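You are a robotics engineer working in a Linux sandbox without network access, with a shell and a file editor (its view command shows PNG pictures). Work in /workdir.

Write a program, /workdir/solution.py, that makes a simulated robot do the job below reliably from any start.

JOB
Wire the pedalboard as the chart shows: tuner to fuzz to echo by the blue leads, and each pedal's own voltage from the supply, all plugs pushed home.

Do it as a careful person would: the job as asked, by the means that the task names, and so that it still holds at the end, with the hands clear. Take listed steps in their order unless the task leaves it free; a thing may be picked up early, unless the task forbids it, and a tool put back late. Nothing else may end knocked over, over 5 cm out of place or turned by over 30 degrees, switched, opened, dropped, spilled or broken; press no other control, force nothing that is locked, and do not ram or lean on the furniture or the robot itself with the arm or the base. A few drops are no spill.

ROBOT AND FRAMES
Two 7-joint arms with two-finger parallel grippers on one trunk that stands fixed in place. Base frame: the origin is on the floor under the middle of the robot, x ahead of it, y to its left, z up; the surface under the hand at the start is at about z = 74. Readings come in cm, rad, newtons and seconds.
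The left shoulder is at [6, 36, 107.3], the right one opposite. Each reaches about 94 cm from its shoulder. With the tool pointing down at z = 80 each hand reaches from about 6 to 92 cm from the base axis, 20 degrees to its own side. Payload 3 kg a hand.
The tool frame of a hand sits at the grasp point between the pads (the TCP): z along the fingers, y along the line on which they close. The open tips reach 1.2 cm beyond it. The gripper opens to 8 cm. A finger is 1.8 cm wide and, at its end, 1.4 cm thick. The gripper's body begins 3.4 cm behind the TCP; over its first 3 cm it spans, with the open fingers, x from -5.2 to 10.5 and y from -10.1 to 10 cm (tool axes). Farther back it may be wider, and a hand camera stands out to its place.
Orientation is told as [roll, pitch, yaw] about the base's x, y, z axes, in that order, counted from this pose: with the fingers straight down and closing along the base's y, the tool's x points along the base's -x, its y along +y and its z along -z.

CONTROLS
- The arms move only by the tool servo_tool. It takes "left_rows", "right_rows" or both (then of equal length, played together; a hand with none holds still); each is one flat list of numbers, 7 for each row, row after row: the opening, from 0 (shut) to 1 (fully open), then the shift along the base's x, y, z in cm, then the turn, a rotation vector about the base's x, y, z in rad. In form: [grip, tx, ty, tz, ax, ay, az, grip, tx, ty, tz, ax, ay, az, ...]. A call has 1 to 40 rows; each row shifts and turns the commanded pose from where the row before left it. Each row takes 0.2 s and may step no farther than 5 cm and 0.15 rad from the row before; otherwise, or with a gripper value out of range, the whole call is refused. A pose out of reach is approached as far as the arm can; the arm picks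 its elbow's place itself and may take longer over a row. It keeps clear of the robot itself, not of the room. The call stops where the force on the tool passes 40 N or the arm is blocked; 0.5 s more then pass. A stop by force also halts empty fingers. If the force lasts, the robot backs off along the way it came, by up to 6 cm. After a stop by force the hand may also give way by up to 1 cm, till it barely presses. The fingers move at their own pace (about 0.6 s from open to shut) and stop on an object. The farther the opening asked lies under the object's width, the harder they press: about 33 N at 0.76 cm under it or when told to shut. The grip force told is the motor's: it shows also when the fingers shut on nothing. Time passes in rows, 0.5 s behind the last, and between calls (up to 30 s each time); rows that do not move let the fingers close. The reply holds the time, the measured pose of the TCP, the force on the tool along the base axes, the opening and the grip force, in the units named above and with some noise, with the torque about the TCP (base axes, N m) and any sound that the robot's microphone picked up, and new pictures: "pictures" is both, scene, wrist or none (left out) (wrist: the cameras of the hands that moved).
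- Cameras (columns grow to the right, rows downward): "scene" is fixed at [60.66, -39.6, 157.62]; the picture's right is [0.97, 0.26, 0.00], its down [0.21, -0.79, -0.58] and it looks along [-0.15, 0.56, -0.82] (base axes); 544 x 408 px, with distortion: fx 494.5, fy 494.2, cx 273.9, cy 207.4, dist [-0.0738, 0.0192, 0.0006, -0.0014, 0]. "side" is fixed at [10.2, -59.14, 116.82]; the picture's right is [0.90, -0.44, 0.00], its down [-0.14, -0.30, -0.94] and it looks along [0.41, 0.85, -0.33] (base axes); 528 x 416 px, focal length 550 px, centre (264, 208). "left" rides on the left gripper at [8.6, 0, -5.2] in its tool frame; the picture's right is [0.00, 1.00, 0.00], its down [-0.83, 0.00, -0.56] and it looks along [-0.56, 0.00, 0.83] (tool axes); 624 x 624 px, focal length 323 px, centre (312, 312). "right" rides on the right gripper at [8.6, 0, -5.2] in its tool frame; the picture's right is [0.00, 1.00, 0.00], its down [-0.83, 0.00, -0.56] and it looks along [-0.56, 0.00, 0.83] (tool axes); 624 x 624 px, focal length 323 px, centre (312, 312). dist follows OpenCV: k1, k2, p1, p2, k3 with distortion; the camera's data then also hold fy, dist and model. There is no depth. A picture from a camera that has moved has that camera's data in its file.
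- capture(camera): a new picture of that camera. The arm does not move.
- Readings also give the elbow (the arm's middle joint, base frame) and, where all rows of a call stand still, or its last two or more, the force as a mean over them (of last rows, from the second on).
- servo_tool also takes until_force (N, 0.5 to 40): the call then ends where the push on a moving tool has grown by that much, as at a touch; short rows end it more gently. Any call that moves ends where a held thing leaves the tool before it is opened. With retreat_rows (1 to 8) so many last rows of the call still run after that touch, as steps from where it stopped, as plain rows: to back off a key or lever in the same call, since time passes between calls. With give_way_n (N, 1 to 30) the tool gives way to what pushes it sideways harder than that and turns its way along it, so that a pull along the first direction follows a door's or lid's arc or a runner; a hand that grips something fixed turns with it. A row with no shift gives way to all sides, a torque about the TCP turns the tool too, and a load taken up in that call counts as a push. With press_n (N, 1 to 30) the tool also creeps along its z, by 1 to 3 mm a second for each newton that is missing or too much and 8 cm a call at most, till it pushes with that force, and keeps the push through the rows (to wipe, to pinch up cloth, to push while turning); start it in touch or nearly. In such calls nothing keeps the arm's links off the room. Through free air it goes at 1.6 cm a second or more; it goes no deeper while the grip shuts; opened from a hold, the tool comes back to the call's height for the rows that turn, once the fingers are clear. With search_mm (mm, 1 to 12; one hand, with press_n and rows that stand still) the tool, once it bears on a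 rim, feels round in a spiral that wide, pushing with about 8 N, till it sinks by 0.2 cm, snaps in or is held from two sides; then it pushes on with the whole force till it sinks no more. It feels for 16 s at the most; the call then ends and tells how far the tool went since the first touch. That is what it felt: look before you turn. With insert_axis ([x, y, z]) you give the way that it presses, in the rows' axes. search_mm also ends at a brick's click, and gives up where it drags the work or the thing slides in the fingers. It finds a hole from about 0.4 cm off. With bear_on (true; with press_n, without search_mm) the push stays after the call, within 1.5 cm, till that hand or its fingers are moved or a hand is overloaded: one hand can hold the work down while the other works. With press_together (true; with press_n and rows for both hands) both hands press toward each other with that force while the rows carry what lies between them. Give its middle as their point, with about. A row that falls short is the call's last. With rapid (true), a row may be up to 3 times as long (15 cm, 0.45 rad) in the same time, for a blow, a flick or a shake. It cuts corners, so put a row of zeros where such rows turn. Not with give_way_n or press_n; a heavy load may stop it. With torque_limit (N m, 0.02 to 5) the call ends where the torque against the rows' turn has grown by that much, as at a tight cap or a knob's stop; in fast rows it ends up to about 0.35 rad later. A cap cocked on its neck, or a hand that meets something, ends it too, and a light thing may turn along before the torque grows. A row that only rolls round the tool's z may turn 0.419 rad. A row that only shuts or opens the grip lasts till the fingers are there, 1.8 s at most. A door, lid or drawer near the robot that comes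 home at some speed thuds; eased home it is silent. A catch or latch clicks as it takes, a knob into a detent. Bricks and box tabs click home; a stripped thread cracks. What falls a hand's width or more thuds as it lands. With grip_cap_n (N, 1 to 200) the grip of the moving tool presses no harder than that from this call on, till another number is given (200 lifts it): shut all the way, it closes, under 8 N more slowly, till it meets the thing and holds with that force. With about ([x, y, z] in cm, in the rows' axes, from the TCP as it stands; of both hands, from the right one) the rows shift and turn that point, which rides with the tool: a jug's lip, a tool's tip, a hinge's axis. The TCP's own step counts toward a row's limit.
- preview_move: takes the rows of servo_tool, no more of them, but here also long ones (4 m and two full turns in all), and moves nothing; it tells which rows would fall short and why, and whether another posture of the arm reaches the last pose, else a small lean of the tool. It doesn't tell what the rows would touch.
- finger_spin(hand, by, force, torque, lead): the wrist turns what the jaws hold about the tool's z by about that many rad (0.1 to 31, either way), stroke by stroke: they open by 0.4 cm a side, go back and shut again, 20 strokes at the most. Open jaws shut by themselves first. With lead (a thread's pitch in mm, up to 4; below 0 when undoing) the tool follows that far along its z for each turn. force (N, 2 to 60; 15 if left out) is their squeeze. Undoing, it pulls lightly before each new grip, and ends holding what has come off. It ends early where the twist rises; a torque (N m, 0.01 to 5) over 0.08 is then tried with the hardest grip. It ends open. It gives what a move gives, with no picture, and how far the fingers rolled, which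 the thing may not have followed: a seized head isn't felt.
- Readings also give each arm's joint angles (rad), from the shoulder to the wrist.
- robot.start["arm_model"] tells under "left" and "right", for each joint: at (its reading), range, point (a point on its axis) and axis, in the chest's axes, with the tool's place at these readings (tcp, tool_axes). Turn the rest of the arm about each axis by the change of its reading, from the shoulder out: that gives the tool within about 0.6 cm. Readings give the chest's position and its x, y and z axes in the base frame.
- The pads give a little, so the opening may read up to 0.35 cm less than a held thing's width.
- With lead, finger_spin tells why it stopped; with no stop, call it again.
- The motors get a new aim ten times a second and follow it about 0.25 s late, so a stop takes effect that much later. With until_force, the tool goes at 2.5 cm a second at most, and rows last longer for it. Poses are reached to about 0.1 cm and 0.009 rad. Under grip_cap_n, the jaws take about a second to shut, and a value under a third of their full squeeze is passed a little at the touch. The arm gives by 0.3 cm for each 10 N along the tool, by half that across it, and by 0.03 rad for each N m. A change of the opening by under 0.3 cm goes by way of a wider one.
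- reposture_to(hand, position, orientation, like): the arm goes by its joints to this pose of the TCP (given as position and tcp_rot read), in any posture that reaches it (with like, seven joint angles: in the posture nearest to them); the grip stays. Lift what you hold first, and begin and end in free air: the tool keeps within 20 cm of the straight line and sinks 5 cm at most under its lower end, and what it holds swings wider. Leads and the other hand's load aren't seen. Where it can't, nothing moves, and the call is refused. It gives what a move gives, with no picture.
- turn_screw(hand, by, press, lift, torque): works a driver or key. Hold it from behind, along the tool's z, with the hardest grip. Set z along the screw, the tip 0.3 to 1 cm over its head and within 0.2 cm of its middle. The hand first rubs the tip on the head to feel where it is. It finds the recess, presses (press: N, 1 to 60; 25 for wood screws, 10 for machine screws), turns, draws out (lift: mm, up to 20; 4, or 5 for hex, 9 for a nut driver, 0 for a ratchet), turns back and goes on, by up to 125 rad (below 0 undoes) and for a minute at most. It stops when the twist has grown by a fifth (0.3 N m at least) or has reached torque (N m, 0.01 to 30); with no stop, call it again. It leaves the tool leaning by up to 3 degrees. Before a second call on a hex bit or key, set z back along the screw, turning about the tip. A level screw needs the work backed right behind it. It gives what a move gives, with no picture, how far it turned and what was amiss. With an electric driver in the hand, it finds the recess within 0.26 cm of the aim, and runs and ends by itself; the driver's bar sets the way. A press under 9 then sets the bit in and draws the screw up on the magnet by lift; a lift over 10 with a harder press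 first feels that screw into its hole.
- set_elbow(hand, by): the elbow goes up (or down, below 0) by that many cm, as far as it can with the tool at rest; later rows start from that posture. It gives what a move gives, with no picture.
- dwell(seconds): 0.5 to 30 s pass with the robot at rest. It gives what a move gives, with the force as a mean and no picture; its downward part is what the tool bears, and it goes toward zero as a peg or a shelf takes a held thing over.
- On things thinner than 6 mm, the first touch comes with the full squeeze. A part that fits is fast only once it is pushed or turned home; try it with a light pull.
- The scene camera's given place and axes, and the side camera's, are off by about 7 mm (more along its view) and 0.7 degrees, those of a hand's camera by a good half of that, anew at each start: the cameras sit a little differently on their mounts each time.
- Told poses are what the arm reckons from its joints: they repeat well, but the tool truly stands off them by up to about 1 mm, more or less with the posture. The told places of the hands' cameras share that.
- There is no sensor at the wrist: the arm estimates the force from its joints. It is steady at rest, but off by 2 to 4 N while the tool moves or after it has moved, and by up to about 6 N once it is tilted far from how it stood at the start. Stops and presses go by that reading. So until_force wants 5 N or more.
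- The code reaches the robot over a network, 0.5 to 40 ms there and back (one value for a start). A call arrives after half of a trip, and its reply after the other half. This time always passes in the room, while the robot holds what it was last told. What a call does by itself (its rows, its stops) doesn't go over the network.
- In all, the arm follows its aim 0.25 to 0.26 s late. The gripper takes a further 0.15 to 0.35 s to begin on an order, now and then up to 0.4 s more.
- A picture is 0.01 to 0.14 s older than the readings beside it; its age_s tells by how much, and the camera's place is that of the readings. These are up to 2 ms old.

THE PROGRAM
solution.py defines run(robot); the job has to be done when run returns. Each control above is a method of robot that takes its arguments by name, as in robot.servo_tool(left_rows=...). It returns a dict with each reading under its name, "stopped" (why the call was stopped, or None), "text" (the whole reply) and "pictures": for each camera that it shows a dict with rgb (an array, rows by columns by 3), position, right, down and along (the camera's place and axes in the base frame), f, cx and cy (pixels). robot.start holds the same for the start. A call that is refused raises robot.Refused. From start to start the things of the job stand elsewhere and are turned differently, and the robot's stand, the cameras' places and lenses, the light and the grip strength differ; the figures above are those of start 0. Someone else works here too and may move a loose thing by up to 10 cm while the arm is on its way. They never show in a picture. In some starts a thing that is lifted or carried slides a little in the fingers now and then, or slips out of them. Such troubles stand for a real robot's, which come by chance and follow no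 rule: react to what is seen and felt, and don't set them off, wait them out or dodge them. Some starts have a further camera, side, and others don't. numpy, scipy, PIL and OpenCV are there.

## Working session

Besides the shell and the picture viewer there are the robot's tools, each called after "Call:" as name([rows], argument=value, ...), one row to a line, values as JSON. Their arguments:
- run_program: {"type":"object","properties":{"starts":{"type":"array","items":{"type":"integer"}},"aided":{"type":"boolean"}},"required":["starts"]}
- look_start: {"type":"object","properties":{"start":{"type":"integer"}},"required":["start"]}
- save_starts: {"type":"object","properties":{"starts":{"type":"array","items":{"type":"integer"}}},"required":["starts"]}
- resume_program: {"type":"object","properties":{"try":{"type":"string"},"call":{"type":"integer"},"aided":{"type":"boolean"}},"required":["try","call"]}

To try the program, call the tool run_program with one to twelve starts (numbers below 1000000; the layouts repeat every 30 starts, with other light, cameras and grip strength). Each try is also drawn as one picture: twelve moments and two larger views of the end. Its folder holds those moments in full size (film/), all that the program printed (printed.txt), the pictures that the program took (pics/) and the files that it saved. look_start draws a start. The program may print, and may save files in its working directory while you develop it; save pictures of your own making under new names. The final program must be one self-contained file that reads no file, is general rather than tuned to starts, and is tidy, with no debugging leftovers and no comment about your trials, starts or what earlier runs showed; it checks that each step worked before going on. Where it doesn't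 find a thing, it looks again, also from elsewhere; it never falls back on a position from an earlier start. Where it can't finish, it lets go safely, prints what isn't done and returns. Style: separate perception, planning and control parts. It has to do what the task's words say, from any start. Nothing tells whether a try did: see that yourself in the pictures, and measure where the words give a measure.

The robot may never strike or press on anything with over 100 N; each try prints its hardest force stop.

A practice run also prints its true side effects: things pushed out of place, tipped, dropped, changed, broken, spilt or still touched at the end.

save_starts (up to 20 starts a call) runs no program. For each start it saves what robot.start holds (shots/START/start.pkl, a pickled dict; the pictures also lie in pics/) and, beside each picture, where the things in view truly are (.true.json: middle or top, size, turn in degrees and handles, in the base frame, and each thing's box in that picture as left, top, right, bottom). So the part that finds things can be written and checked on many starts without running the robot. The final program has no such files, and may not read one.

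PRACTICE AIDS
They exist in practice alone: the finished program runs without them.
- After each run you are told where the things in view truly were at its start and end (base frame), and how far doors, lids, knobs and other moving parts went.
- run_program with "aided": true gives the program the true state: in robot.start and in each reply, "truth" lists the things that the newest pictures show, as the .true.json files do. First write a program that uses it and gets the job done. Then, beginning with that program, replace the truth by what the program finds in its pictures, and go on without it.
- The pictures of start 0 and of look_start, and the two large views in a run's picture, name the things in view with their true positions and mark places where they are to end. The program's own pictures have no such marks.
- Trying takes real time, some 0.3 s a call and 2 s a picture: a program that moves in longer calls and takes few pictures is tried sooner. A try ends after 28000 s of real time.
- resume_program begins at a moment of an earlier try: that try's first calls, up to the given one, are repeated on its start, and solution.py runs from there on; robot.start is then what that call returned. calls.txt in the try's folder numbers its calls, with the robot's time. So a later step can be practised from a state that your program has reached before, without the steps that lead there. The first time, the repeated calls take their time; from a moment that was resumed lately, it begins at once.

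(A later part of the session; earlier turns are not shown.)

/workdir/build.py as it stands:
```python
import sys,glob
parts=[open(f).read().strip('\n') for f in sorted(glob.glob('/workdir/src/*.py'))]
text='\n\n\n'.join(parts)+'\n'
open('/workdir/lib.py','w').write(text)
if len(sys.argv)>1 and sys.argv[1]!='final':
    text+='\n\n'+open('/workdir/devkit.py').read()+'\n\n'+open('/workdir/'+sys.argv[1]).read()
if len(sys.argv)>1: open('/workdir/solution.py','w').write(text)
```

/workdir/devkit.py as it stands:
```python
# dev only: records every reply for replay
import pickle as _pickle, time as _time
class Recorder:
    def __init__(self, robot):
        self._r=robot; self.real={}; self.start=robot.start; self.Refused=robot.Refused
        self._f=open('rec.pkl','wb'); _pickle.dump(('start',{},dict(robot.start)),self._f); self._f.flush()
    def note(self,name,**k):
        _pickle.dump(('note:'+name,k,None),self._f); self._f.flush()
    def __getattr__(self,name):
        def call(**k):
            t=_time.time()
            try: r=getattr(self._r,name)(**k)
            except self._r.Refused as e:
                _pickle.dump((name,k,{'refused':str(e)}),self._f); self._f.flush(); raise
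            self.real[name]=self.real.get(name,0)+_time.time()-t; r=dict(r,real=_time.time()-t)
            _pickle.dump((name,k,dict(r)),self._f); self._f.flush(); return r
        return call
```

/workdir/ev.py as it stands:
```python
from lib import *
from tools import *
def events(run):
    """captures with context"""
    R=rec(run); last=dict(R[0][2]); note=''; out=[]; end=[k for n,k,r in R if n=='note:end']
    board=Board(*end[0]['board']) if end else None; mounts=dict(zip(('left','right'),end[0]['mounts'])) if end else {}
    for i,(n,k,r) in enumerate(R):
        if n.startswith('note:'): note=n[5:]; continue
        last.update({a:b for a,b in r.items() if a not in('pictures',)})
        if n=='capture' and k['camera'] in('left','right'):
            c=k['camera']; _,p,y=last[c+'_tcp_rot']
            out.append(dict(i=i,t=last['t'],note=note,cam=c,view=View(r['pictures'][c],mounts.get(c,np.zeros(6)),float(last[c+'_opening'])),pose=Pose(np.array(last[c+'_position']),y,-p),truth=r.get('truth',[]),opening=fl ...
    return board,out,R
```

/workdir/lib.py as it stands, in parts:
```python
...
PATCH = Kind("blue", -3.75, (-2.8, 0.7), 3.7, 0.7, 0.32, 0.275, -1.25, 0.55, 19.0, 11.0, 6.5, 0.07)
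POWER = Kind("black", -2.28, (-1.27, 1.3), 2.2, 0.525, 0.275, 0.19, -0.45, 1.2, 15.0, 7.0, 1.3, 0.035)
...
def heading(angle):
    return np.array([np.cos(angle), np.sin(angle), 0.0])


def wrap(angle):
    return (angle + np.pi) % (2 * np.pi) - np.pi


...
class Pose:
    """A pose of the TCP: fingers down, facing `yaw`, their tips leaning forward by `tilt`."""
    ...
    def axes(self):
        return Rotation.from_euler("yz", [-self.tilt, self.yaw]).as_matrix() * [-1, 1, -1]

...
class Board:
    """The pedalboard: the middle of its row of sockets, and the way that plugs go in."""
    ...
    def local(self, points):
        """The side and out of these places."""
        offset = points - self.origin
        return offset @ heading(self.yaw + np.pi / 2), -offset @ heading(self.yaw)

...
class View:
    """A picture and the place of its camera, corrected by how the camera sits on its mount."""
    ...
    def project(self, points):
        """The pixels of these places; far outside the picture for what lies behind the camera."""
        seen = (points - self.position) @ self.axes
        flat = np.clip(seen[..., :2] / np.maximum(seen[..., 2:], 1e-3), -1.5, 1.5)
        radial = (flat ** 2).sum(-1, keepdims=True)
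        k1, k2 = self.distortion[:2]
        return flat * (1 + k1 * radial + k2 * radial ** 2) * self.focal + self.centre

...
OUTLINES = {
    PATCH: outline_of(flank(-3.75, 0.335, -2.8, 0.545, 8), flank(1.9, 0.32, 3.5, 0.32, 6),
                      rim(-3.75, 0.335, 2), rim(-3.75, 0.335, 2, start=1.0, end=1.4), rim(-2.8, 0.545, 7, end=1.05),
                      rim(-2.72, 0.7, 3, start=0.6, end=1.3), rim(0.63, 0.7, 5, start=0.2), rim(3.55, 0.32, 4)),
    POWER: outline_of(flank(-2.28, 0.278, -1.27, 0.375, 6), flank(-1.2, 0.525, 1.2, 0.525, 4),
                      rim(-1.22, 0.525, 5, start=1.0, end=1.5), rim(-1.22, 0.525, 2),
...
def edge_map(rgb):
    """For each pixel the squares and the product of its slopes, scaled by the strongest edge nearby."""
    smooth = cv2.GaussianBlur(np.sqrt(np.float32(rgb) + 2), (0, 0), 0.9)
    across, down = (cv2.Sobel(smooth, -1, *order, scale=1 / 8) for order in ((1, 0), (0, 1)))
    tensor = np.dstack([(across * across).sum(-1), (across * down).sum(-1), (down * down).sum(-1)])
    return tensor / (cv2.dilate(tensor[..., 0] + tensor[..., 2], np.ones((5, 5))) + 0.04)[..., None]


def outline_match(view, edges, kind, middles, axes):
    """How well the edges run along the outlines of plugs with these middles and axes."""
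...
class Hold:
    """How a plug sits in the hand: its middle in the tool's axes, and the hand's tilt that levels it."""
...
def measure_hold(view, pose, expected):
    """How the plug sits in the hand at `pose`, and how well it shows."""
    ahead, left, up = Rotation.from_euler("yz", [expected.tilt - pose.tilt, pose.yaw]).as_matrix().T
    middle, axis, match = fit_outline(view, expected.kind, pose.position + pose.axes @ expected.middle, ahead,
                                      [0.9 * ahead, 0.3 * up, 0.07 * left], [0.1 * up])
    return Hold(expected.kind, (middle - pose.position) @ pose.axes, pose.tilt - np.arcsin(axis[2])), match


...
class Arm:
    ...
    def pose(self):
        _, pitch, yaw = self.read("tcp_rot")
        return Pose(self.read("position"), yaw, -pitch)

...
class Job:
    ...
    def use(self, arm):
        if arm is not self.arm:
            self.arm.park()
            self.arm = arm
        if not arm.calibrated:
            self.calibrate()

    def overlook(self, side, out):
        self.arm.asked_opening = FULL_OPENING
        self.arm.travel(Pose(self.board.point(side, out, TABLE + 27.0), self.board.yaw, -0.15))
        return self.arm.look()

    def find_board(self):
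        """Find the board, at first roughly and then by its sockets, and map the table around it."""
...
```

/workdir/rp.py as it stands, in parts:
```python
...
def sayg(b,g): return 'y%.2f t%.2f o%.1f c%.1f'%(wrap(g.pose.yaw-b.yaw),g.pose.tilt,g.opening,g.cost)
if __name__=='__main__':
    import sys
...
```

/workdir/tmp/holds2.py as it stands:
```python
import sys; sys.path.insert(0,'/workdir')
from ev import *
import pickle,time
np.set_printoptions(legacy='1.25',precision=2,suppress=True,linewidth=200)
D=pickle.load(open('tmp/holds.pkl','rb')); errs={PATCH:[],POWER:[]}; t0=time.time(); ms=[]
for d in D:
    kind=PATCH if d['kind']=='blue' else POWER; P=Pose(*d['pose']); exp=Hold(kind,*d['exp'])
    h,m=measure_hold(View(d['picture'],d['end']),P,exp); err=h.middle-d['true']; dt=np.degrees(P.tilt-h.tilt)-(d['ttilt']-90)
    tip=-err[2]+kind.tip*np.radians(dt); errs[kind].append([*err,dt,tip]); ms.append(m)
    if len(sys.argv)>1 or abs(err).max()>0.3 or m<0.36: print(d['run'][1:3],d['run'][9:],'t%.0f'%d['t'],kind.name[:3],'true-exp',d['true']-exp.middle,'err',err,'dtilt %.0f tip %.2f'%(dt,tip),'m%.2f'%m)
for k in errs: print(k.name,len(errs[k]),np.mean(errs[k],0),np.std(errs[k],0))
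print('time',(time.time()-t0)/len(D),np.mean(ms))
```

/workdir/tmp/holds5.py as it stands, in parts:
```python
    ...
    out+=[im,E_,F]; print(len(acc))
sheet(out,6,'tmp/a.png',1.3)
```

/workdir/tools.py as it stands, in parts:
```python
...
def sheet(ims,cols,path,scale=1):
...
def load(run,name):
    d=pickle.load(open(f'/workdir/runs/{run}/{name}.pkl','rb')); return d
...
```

```bash
cd /workdir && cp tmp/holds.pkl tmp/holds_old.pkl && python tmp/holds.py 017_start1 017_start3 017_start5 && python tmp/holds2.py 1 | grep -v "start1 t3[1-4]" | cut -c1-120
```

```text
17 1 t126 blu true-exp [ 0.06  0.04 -0.  ] err [-0.13  0.05 -0.14] dtilt -1 tip 0.08 m0.46
17 1 t153 blu true-exp [0.08 0.02 0.05] err [-0.1   0.06 -0.16] dtilt -1 tip 0.08 m0.49
17 1 t206 bla true-exp [-0.2  -0.02 -0.08] err [-0.07  0.07 -0.18] dtilt -0 tip 0.17 m0.42
17 1 t232 bla true-exp [-0.18 -0.03 -0.03] err [-0.11  0.08 -0.19] dtilt 1 tip 0.22 m0.44
17 1 t283 blu true-exp [-0.27 -0.02 -0.04] err [-0.09  0.1  -0.11] dtilt -1 tip 0.05 m0.57
17 1 t284 blu true-exp [-0.26  0.    0.  ] err [-0.16  0.05 -0.19] dtilt -1 tip 0.12 m0.58
17 1 t311 blu true-exp [-0.9  -0.1   0.79] err [-0.27  0.17 -0.68] dtilt 10 tip 1.31 m0.31
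17 1 t313 blu true-exp [-0.94 -0.08  0.82] err [-0.32  0.16 -0.96] dtilt 15 tip 1.94 m0.31
17 1 t320 blu true-exp [-0.92 -0.03  0.85] err [-0.52  0.07 -0.95] dtilt 18 tip 2.08 m0.31
17 1 t322 blu true-exp [-0.86 -0.05  0.89] err [-0.23  0.14 -0.87] dtilt 12 tip 1.62 m0.30
17 1 t344 blu true-exp [-0.86 -0.05  0.89] err [-0.25  0.11 -0.85] dtilt 13 tip 1.71 m0.30
17 1 t346 blu true-exp [-0.85 -0.07  0.74] err [ 0.05  0.13 -0.69] dtilt 7 tip 1.13 m0.29
17 1 t398 blu true-exp [-0.33  0.01  0.03] err [-0.15  0.06 -0.14] dtilt -0 tip 0.13 m0.57
17 1 t488 bla true-exp [ 0.26 -0.03 -0.08] err [ 0.01  0.11 -0.2 ] dtilt -1 tip 0.16 m0.55
17 1 t514 bla true-exp [ 0.11 -0.03 -0.08] err [-0.    0.12 -0.22] dtilt 0 tip 0.22 m0.37
17 3 t55 blu true-exp [ 0.24 -0.1  -0.13] err [-0.11  0.19 -0.08] dtilt -0 tip 0.06 m0.60
17 3 t80 blu true-exp [ 0.14 -0.13  0.07] err [-0.06  0.22 -0.14] dtilt -1 tip 0.07 m0.51
17 3 t134 bla true-exp [ 0.23 -0.06 -0.02] err [-0.2   0.13  0.01] dtilt 1 tip 0.03 m0.53
17 3 t161 bla true-exp [-0.3  -0.12 -0.1 ] err [-0.48  0.21  0.16] dtilt 4 tip -0.02 m0.45
17 3 t169 bla true-exp [-0.23 -0.06 -0.14] err [-0.76  0.11  0.38] dtilt 5 tip -0.17 m0.43
17 3 t179 bla true-exp [-0.22 -0.11 -0.13] err [-0.72  0.19  0.37] dtilt 5 tip -0.19 m0.44
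17 3 t222 bla true-exp [-1.19 -0.09 -0.2 ] err [-0.4   0.15  0.1 ] dtilt 2 tip -0.02 m0.35
17 5 t52 blu true-exp [-1.16  0.13  0.21] err [ 0.17 -0.11 -0.18] dtilt -0 tip 0.17 m0.37
17 5 t54 blu true-exp [-1.13  0.17  0.53] err [ 0.25 -0.17 -0.18] dtilt -1 tip 0.13 m0.40
17 5 t62 blu true-exp [-1.2   0.15  0.54] err [ 0.24 -0.18 -0.16] dtilt -1 tip 0.12 m0.40
17 5 t63 blu true-exp [-1.1   0.18  0.63] err [ 0.22 -0.18 -0.24] dtilt -0 tip 0.23 m0.39
17 5 t88 blu true-exp [-0.22  0.13 -0.05] err [-0.   -0.16 -0.11] dtilt -0 tip 0.09 m0.57
17 5 t89 blu true-exp [-0.24  0.14 -0.11] err [ 0.01 -0.16 -0.1 ] dtilt -0 tip 0.10 m0.58
17 5 t146 bla true-exp [0.27 0.09 0.04] err [-0.2  -0.12  0.04] dtilt 2 tip 0.06 m0.46
17 5 t173 bla true-exp [ 0.86  0.13 -0.12] err [ 0.06 -0.15 -0.1 ] dtilt -0 tip 0.10 m0.47
17 5 t270 bla true-exp [-0.39  0.14 -0.04] err [-0.26 -0.17  0.07] dtilt 2 tip 0.01 m0.44
17 5 t297 bla true-exp [-0.18  0.17  0.01] err [-0.26 -0.23  0.09] dtilt 3 tip 0.03 m0.41
17 5 t347 blu true-exp [ 0.22  0.07 -0.02] err [-0.1  -0.15 -0.08] dtilt -1 tip 0.04 m0.55
17 5 t375 blu true-exp [0.12 0.13 0.03] err [-0.01 -0.17 -0.06] dtilt -1 tip 0.03 m0.47
17 5 t496 bla true-exp [ 0.5   0.1  -0.11] err [ 0.07 -0.14 -0.03] dtilt 0 tip 0.04 m0.49
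17 5 t526 bla true-exp [-0.42  0.13 -0.14] err [-0.39 -0.17  0.2 ] dtilt 5 tip -0.01 m0.36
17 5 t534 bla true-exp [-0.36  0.14 -0.13] err [-0.14 -0.16 -0.04] dtilt 1 tip 0.07 m0.38
17 5 t552 bla true-exp [-0.41  0.11 -0.12] err [-0.44 -0.14  0.25] dtilt 3 tip -0.14 m0.35
blue 21 [-0.08  0.01 -0.34  3.11  0.54] [0.19 0.14 0.32 6.15 0.72]
black 17 [-0.25 -0.01  0.04  1.95  0.03] [0.25 0.15 0.18 1.92 0.12]
time 0.44232185890800074 0.4393663970092703
```

```bash
cd /workdir && cat > tmp/pushes.py <<'E'
import sys; sys.path.insert(0,'/workdir')
from ev import *
np.set_printoptions(legacy='1.25',precision=2,suppress=True,linewidth=200)
for run in sys.argv[1:]:
    b,E,R=events(run); last=None
    for n,k,r in R[1:]:
        if r and 'left_position' in r: last=r
        if n.startswith('note:  push'):
            r=last; P=np.array(r['left_position'])
            T=[t for t in r['truth'] if 'plug' in t['name'] and np.linalg.norm(t['centre']-P)<3.2]
            if k.get('board'): b=Board(*k['board'])
            F=np.array(r['left_force'])
            print(run[1:3],run[9:],'%.0f'%r['t'],n[7:],'op%.1f'%r['left_opening'],'F%.0f'%(F@heading(b.yaw)),'stop' if r['stopped'] else '',[('s%.2f d%.2f'%b.local(np.array(t['centre'])),t['centre'][2],t['tilt'],round(wrap(np.radians(t['yaw']+90)-b.yaw),2)) for t in T])
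E
python tmp/pushes.py 017_start3 017_start5
```

```text
17 3 61 push True -0.58 -0.78 op1.2 F-18  [('s10.18 d0.63', 77.8, 90, -0.0)]
17 3 87 push True -0.65 -0.83 op1.3 F-16  [('s15.46 d0.24', 77.8, 90, -0.0)]
17 3 139 push True -0.39 -0.69 op1.0 F1 stop [('s6.69 d0.93', 77.9, 88, -0.0)]
17 3 166 push False -0.37 -1.56 op1.0 F1 stop [('s-6.51 d1.36', 78.0, 83, -0.04)]
17 3 176 push False -0.42 -1.76 op1.0 F-2 stop [('s-6.50 d1.56', 78.2, 80, -0.06)]
17 3 193 push False -0.5 -1.71 op1.0 F-2 stop [('s-6.60 d1.46', 78.1, 80, -0.0)]
17 3 226 push True -0.6 -2.34 op1.0 F-13  [('s-6.52 d1.16', 77.9, 87, -0.04)]
17 5 59 push False 1.32 -1.72 op1.2 F-1 stop [('s-11.87 d1.66', 77.7, 91, 0.01)]
17 5 72 push True 0.21 -1.74 op1.2 F-1 stop [('s-11.80 d0.56', 77.8, 90, 0.01)]
17 5 96 push True -0.05 -1.07 op1.2 F0 stop [('s3.33 d0.56', 77.8, 91, -0.0)]
17 5 152 push True -0.2 -0.74 op0.9 F-1 stop [('s-6.23 d1.23', 77.9, 86, 0.01)]
17 5 178 push True -0.04 0.04 op1.0 F-0 stop [('s6.99 d1.30', 77.9, 87, 0.05)]
17 5 275 push True -0.25 -1.45 op0.9 F-0 stop [('s-2.22 d1.19', 77.9, 88, -0.0)]
17 5 302 push True -0.36 -1.18 op0.9 F2 stop [('s-15.44 d1.12', 77.9, 87, -0.0)]
17 5 353 push True -0.14 -0.74 op1.2 F0 stop [('s10.55 d0.53', 77.8, 91, -0.0)]
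17 5 382 push True -0.32 -0.78 op1.3 F4 stop [('s15.77 d0.37', 77.8, 91, -0.0)]
17 5 502 push True -0.06 -0.14 op1.0 F-0 stop [('s-6.22 d1.03', 77.9, 88, 0.01)]
17 5 531 push False -0.33 -1.59 op0.9 F5 stop [('s6.99 d1.30', 78.1, 83, 0.03)]
17 5 549 push False -0.64 -1.71 op0.9 F-0 stop [('s6.90 d1.19', 78.1, 81, 0.07)]
17 5 565 push True -0.7 -1.64 op0.9 F-0 stop [('s7.01 d1.10', 78.0, 85, 0.03)]
```

```bash
cd /workdir && cat > tmp/holdview.py <<'E'
import sys; sys.path.insert(0,'/workdir')
from ev import *
import pickle
D=[d for d in pickle.load(open('tmp/holds.pkl','rb')) if d['kind']=='black']; ims=[]
def draw(im,view,kind,mid,axis,col,x0,y0,S):
    toward=view.position-mid; toward-=toward@axis*axis; dist=np.linalg.norm(toward)
    F=np.array([axis,toward/dist,np.cross(axis,toward)/dist])
    along,radius,rnd=np.moveaxis(OUTLINES[kind],-1,0); ang=rnd*np.arccos(radius/dist)
    px=view.project(mid+np.stack([along,radius*np.cos(ang),radius*np.sin(ang)],-1)@F)[:,0]
    for x,y in px: cv2.circle(im,(int((x-x0+.5)*S),int((y-y0+.5)*S)),2,col,-1)
for d in D:
    if (d['run'][-1],round(d['t'])) not in [('3',161),('3',169),('3',222),('5',526),('5',297),('5',270),('1',514),('5',146)]: continue
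    P=Pose(*d['pose']); v=View(d['picture'],d['end']); h,m=measure_hold(v,P,Hold(POWER,*d['exp']))
    x0,y0,S=272,395,6; im=cv2.resize(np.uint8(255*(v.rgb[y0:y0+105,x0:x0+80]/255)**0.5),None,fx=S,fy=S,interpolation=cv2.INTER_CUBIC)
    ax=Rotation.from_euler('yz',[h.tilt-P.tilt,P.yaw]).as_matrix()[:,0]
    draw(im,v,POWER,P.position+P.axes@h.middle,ax,(0,255,0),x0,y0,S)
    im=np.ascontiguousarray(im[::-1,::-1]); cv2.putText(im,'%s t%.0f m%.2f'%(d['run'][-1],d['t'],m),(5,20),0,0.7,(255,255,0),2); ims.append(im)
sheet(ims,4,'tmp/a.png',0.9)
E
python tmp/holdview.py
```

```text
(no output)
```

View /workdir/tmp/a.png

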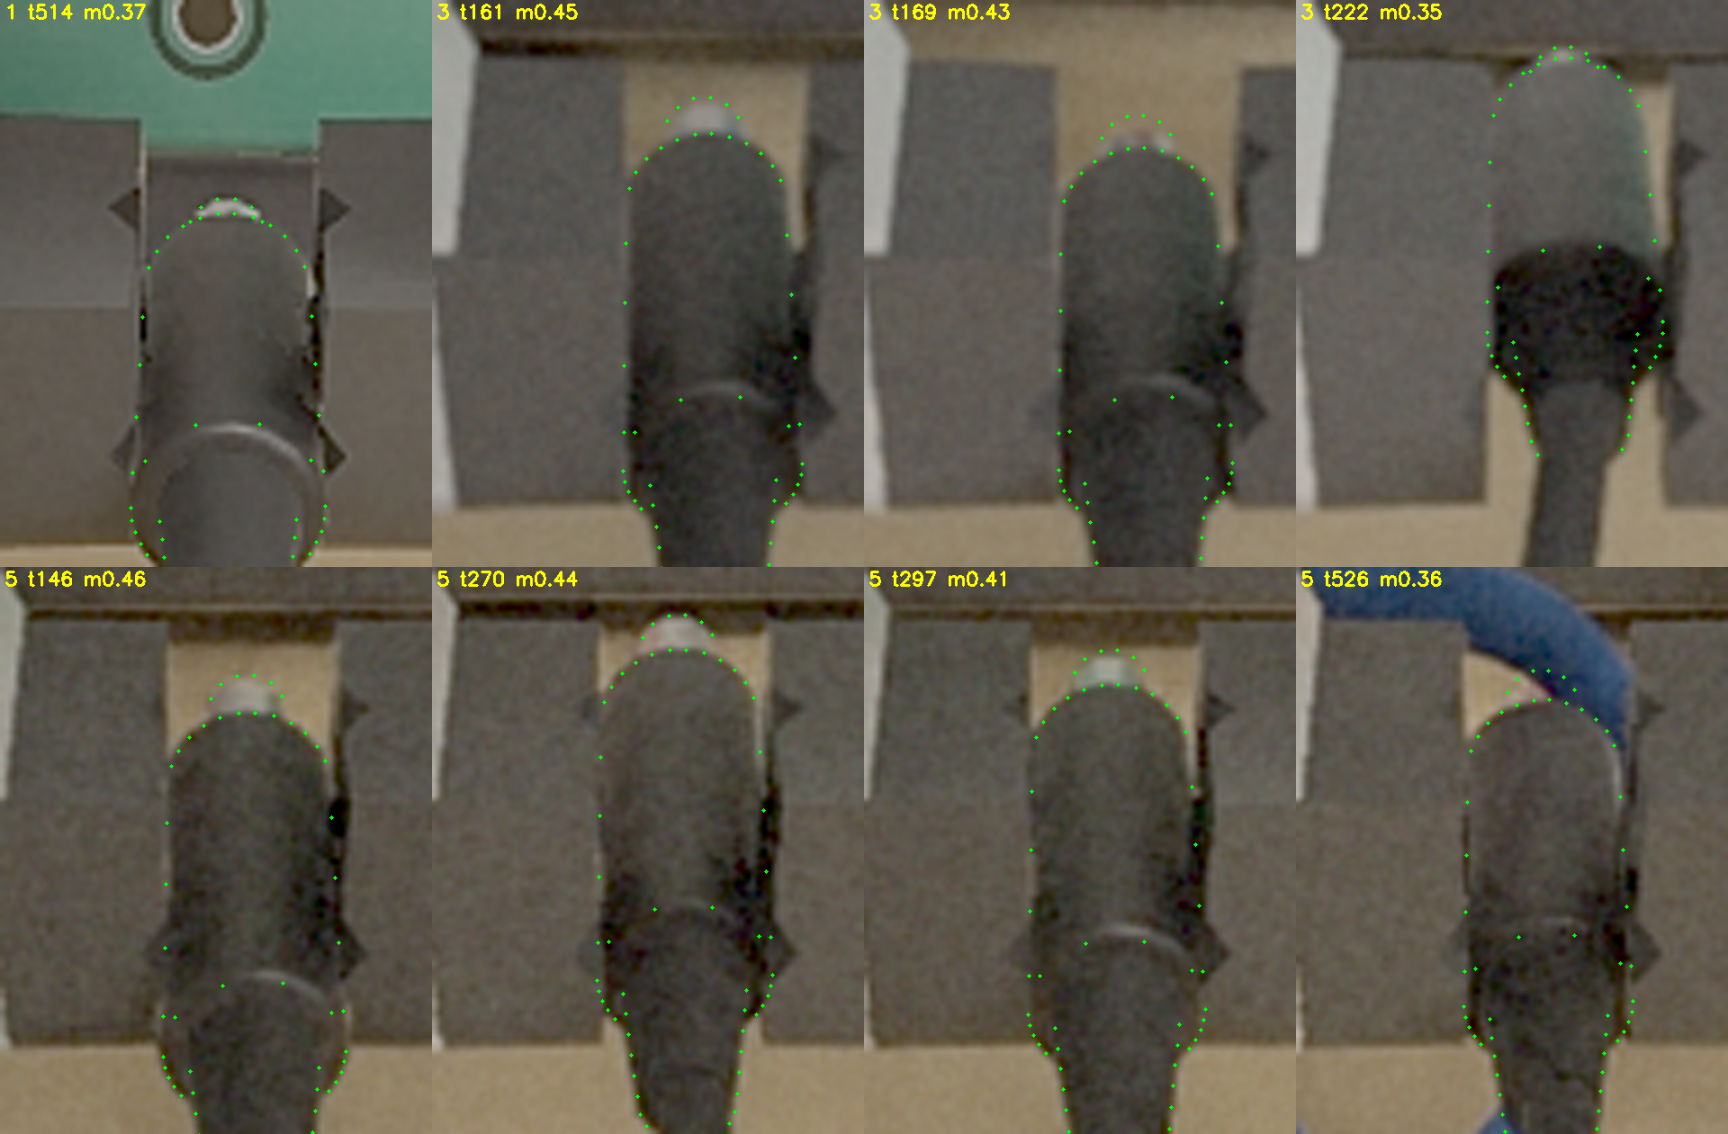

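```bash
cd /workdir && python - <<'E'
import pickle,numpy as np
D=pickle.load(open('tmp/holds_old.pkl','rb'))+pickle.load(open('tmp/holds.pkl','rb'))
D=[d for d in D if not (d['run']=='017_start1' and 305<d['t']<350)]
pickle.dump(D,open('tmp/holds_all.pkl','wb'))
runs=sorted({d['run'] for d in D})
for r in runs:
    out=[]
    for d in D:
        if d['run']!=r: continue
        pitch=np.radians(d['ttilt']-90)   # nose up, world
        tt=d['pose'][2]-pitch             # hold tilt
        x,_,z=d['true']; zg=z-(-x)*np.tan(tt)
        ex,_,ez=d['exp'][0]; ezg=ez-(-ex)*np.tan(d['exp'][1])
        out.append('%s%+.2f/%+.0f'%(d['kind'][2],zg-ezg,np.degrees(tt-d['exp'][1])))
    print(r,' '.join(out))
E
```

```text
015_start0 u-0.03/+0 u-0.01/-0 a-0.01/+0 a+0.01/+0 a+0.01/+0 a-0.06/-1
015_start2 u+0.01/+0 u-0.32/+1 a-0.00/-0 a-0.03/+0 u+0.01/+0 u+0.04/+0 a-0.01/-1 a-0.18/+4
015_start9 u-0.04/+1 u-0.11/-1 u-0.05/-4 u-0.23/+4 a-0.02/-1 a-0.20/-0 u-0.04/-0 u-0.02/-0 a-0.05/-2 a-0.33/+1
016_start0 u-0.01/-0 u-0.42/+2 u-0.37/+0 a+0.01/+0 a-0.29/+10 a-0.07/-0 a+0.01/-1 u-0.04/-0 u+0.04/+0
016_start1 u-0.42/-1 u-0.33/+0 u-0.30/-1 u+0.01/-1 a-0.04/+0 a+0.25/-1 a+0.20/-2 a-0.08/-2 u-0.01/+0 u-0.07/-1 a-0.03/+0
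016_start3 a+0.04/-0 a-0.41/+6 u-0.01/+4 u-0.04/+1 u+0.04/-4 u+0.60/-1 u-0.01/+0
016_start4 u+0.04/+0 u-0.06/-0 a+0.03/+0 a-0.14/+2 a+0.02/-0 a-0.15/+4 u-0.04/-1 u-0.04/+1
016_start5 a-0.01/-0 a-0.36/+3 u+0.01/-1 u+0.17/+0 u-0.23/+1 u-0.01/-0 u+0.13/-0
016_start6 u+0.01/-0 u-0.00/+0 a-0.07/-1 a-0.01/-0 u-0.03/-0 u+0.02/+0 a-0.05/-0 a+0.13/+0
017_start1 u+0.00/-0 u+0.05/-0 a-0.08/+0 a-0.02/-1 u-0.04/+0 u+0.03/-1 u-0.03/+2 a-0.07/-2 a-0.07/+0
017_start3 u-0.11/-1 u+0.07/-0 a-0.01/+0 a-0.12/+1 a-0.19/+4 a-0.22/+8 a-0.42/+7
017_start5 u-0.06/-1 u+0.26/+0 u+0.26/-0 u+0.35/+0 u-0.16/+4 u-0.13/+0 a+0.04/-0 a-0.09/+5 a-0.02/-2 a+0.00/+1 u-0.02/-0 u+0.04/-0 a-0.11/+3 a-0.20/+4 a-0.23/+7 a-0.24/+8
```

```bash
cd /workdir && cat > tmp/holds4.py <<'E'
import sys; sys.path.insert(0,'/workdir')
from ev import *
import pickle,time,lib
from multiprocessing import Pool
np.set_printoptions(legacy='1.25',precision=2,suppress=True,linewidth=200)
D=pickle.load(open('tmp/holds_all.pkl','rb'))
def mh(view,pose,expected,su,st,bias):
    ahead,left,up=Rotation.from_euler("yz",[expected.tilt-pose.tilt,pose.yaw]).as_matrix().T
    kind=expected.kind
    # pivot about the grip point: a turn also lifts the middle
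    mid=pose.position+pose.axes@expected.middle+bias*up
    lever=-expected.middle[0]
    moves=np.array([[*0.9*ahead,0,0,0],[*su*up,0,0,0],[*0.07*left,0,0,0],[*st*lever*up,*st*up]])
    return fit2(view,kind,mid,ahead,moves,pose)
def fit2(view,kind,middle,axis,moves,pose):
    edges, random = edge_map(view.rgb), np.random.default_rng(0)
    tries = random.normal(size=(1, 9 ** len(moves), len(moves)))
    for blur, keep in ((2.0, 200), (1.6, 150), (1.3, 100), (1.0, 60), (0.8, 30), (0.6, 15), (0.5, 6), (0.5, 1)):
        middles, axes = np.split(np.r_[middle, axis] + tries.reshape(-1, len(moves)) @ moves, 2, axis=1)
        axes = axes / np.linalg.norm(axes, axis=1, keepdims=True)
        match = outline_match(view, cv2.GaussianBlur(edges, (0, 0), blur), kind, middles, axes)
        score = match.reshape(tries.shape[:2]) - 0.004 * (tries ** 2).sum(-1)
        best = score.argmax(0) * tries.shape[1] + np.arange(tries.shape[1])
        best = best[np.argsort(-score.ravel()[best])[:keep]]
        elite = tries.reshape(-1, len(moves))[best]
        count = max(12, 1200 // keep)
        first, second = elite[random.integers(len(elite), size=(2, count, len(elite)))]
        steps = blur * (0.12 * random.normal(size=(count, len(elite), 1)) * (first - second)
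                        + 0.06 * random.normal(size=first.shape))
        tries = np.r_[elite[None], elite + steps]
    middle,axis=middles[best[0]], axes[best[0]]
    return Hold(kind, (middle - pose.position) @ pose.axes, pose.tilt - np.arcsin(axis[2])), match[best[0]]
def err(d,*par):
    kind=PATCH if d['kind']=='blue' else POWER; P=Pose(*d['pose']); exp=Hold(kind,*d['exp'])
    h,m=mh(View(d['picture'],d['end']),P,exp,*par) if par else measure_hold(View(d['picture'],d['end']),P,exp)
    e=(h.middle-d['true'])@P.axes.T; dt=P.tilt-h.tilt-np.radians(d['ttilt']-90)
    return np.array([e@heading(P.yaw),e[2]+kind.tip*dt,e[2]+d['true'][0]*dt,np.degrees(dt),m])
def job(a):
    par,scale=a
    base=lib.OUTLINES[POWER].copy()
    if scale is not None: lib.OUTLINES[POWER]=scale(base) if callable(scale) else base*[1,scale,1]
    E=np.array([err(d,*par)-off[d['run']] for d in D if d['kind']=='black']); lib.OUTLINES[POWER]=base
    return E
blue={}
for d in D:
    if d['kind']=='blue': blue.setdefault(d['run'],[]).append(err(d))
off={r:np.array([np.median(v,0)[0],np.median(v,0)[1],np.median(v,0)[1],0,0]) for r,v in blue.items()}
if __name__=='__main__':
    E=np.concatenate([np.array(v)-off[r] for r,v in blue.items()]); print('blue along tip grip tilt',E.mean(0),E.std(0))
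    V=[((),None),((0.3,0.1,0),None),((0.15,0.1,0.05),None),((0.08,0.1,0.05),None),((0.05,0.07,0.05),None),((0.15,0.1,0.05),0.97),((0.08,0.1,0.05),0.97),((0.08,0.1,0.05),0.94)]
    with Pool(2) as p:
        for v,E in zip(V,p.map(job,V)): print(v,E.mean(0),E.std(0),abs(E).max(0)[:4],len(E))
E
python tmp/holds4.py
```

```text
blue along tip grip tilt [ 0.01 -0.    0.02 -0.28  0.52] [0.13 0.06 0.07 0.41 0.06]
((), None) [ 0.12  0.   -0.07  1.46  0.45] [0.22 0.11 0.18 1.64 0.06] [0.66 0.28 0.55 5.48] 50
((0.3, 0.1, 0), None) [ 0.12  0.   -0.07  1.51  0.45] [0.22 0.11 0.18 1.67 0.06] [0.7  0.3  0.58 5.61] 50
((0.15, 0.1, 0.05), None) [ 0.11  0.01 -0.06  1.35  0.44] [0.2  0.1  0.16 1.41 0.07] [0.56 0.24 0.45 4.26] 50
((0.08, 0.1, 0.05), None) [ 0.12 -0.   -0.08  1.46  0.44] [0.18 0.09 0.14 1.23 0.07] [0.48 0.21 0.34 3.93] 50
((0.05, 0.07, 0.05), None) [ 0.14 -0.01 -0.09  1.58  0.44] [0.17 0.09 0.13 1.1  0.07] [0.51 0.22 0.37 4.22] 50
((0.15, 0.1, 0.05), 0.97) [-0.01  0.08  0.02  1.19  0.44] [0.2  0.1  0.16 1.51 0.07] [0.46 0.32 0.38 4.36] 50
((0.08, 0.1, 0.05), 0.97) [ 0.06  0.05 -0.04  1.85  0.43] [0.19 0.1  0.16 1.32 0.07] [0.49 0.31 0.44 4.29] 50
((0.08, 0.1, 0.05), 0.94) [-0.01  0.12 -0.    2.51  0.42] [0.18 0.09 0.15 1.57 0.06] [0.42 0.36 0.4  5.91] 50
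```

```bash
cd /workdir && cat tmp/lay30.py; python tmp/lay30.py
```

```text
import sys; sys.path.insert(0,'/workdir')
from lib import *
from tools import *
import pickle
ims=[]; boards={}
for i in range(30):
    s=start(i); V={k:View(p) for k,p in s['pictures'].items()}
    b=search_board(list(V.values())); boards[i]=(b.origin,b.yaw)
    T=truth(i); tb=[t for t in T if t['name']=='pedalboard']
    if tb:
        yaw=np.radians(tb[0]['yaw']+90); b=Board(np.r_[tb[0]['centre'][:2],SOCKET_HEIGHT]-6.15*heading(yaw),yaw); boards[i]=(b.origin,b.yaw)
    S,O=np.meshgrid(np.arange(36,-38,-0.2),np.arange(-4,30,0.2))
    P=b.point(S,O,74.4)
    im=np.zeros(S.shape+(3,),np.uint8)
    for k in ('left','right','scene'):
        v=V[k] if k=='scene' else View(s['pictures'][k],opening=8.0); m=v.shows(P); im[m]=v.sample(v.rgb,P)[m]
    v=View(s['pictures']['right'],opening=8.0); m=v.shows(P)&(S<8); im[m]=v.sample(v.rgb,P)[m]
    im=np.uint8(255*(im/255)**0.7)
    for t in T:
        if 'plug' in t['name']:
            a=np.radians(t['yaw']+90); c=np.array(t['centre']); d=heading(a)*t['size'][2]/2
            f=lambda p:(int((36-b.local(p)[0])*5),int((b.local(p)[1]+4)*5))
            cv2.line(im,f(c-d),f(c+d),(0,255,255) if 'patch' in t['name'] else (255,0,0),2)
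    for sx in range(-30,31,10):
        for d in (0,10,20): cv2.circle(im,(int((36-sx)*5),int((d+4)*5)),1,(255,255,255),-1)
    cv2.putText(im,'%d x%.0f y%.0f a%.0f'%(i,*b.origin[:2],np.degrees(b.yaw)),(5,14),0,0.55,(255,255,0),2); ims.append(im)
pickle.dump(boards,open('tmp/boards.pkl','wb'))
sheet(ims,5,'tmp/a.png',1.05)
```

View /workdir/tmp/a.png

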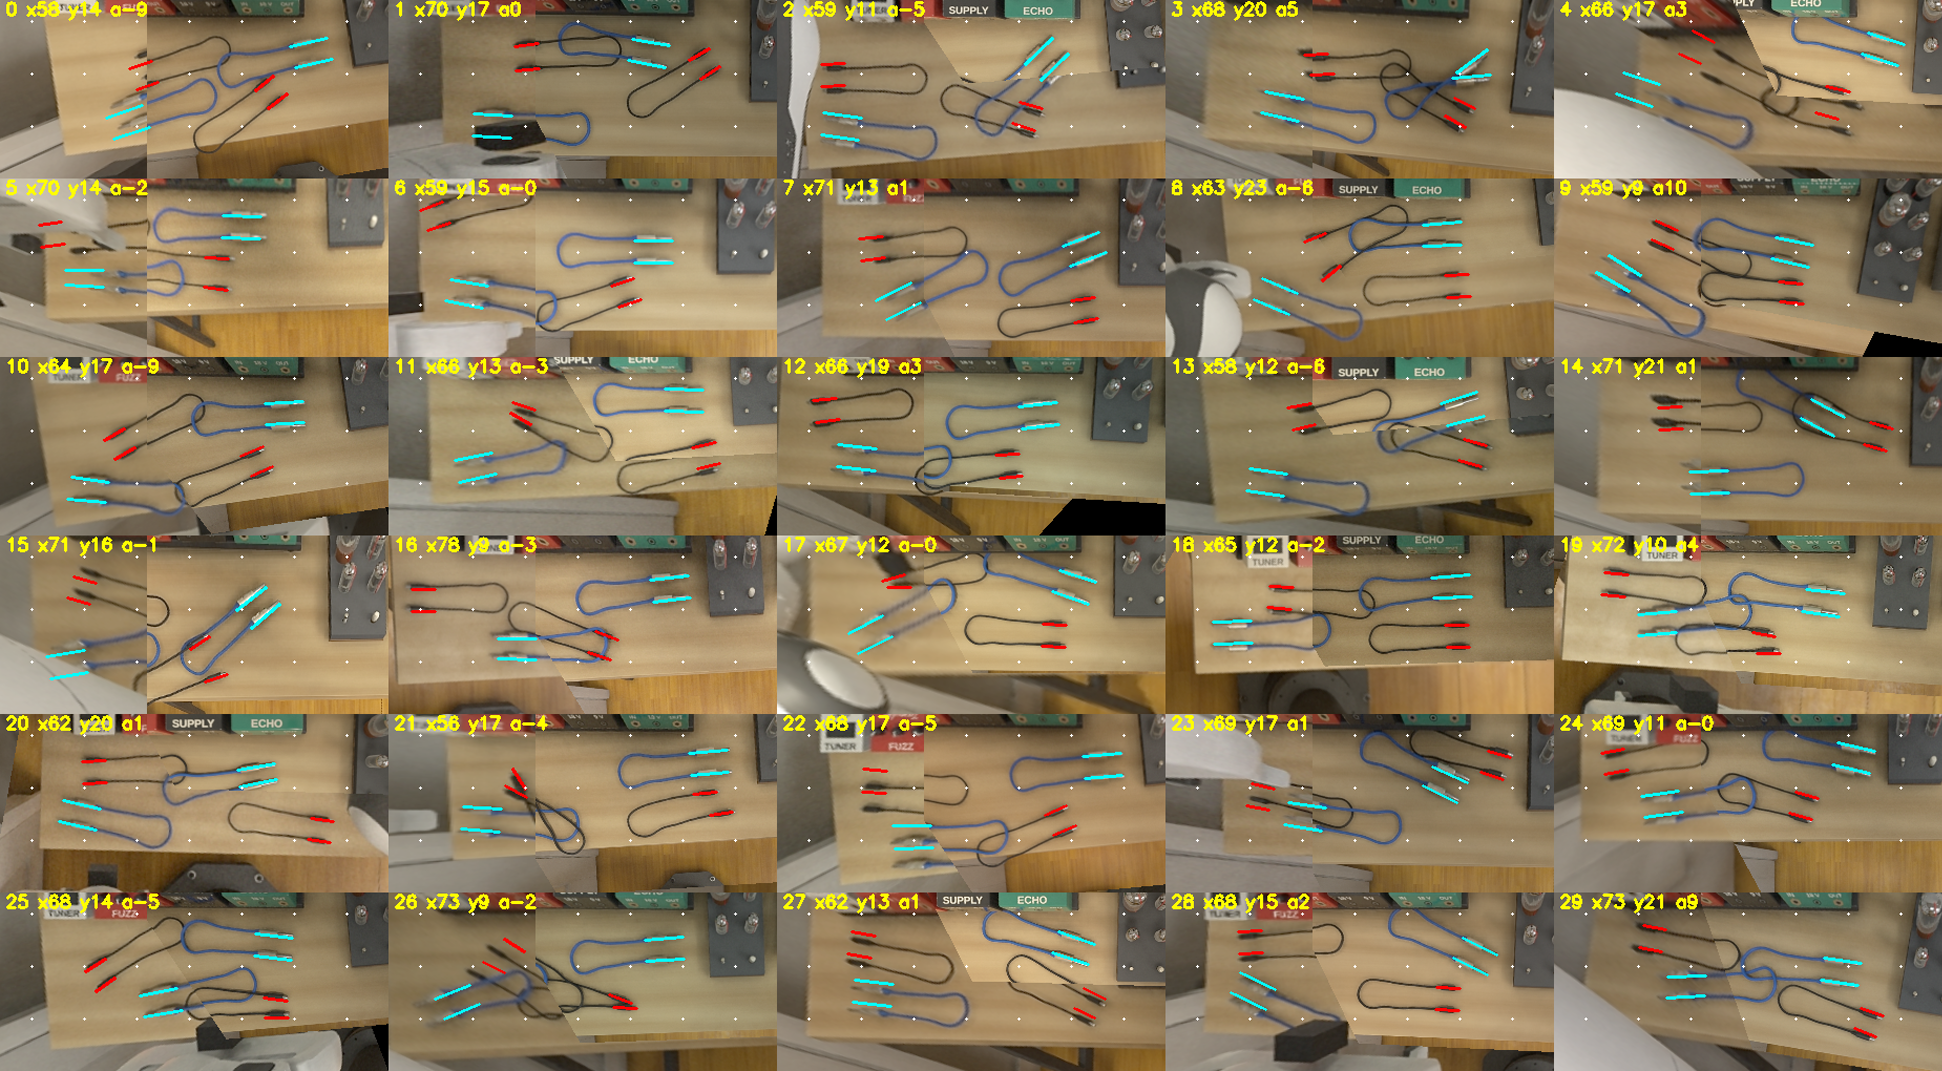

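```bash
cd /workdir
cat > dev_survey.py <<'E'
def run(robot):
    robot=Recorder(robot); job=Job(robot)
    job.find_board(); job.use(job.left)
    for side,out in job.SURVEYS: job.overlook(side,out)
    job.robot.note('end',board=(job.board.origin,job.board.yaw),mounts=(job.left.mount,job.right.mount))
E
python build.py dev_survey.py
```

```text
(no output)
```

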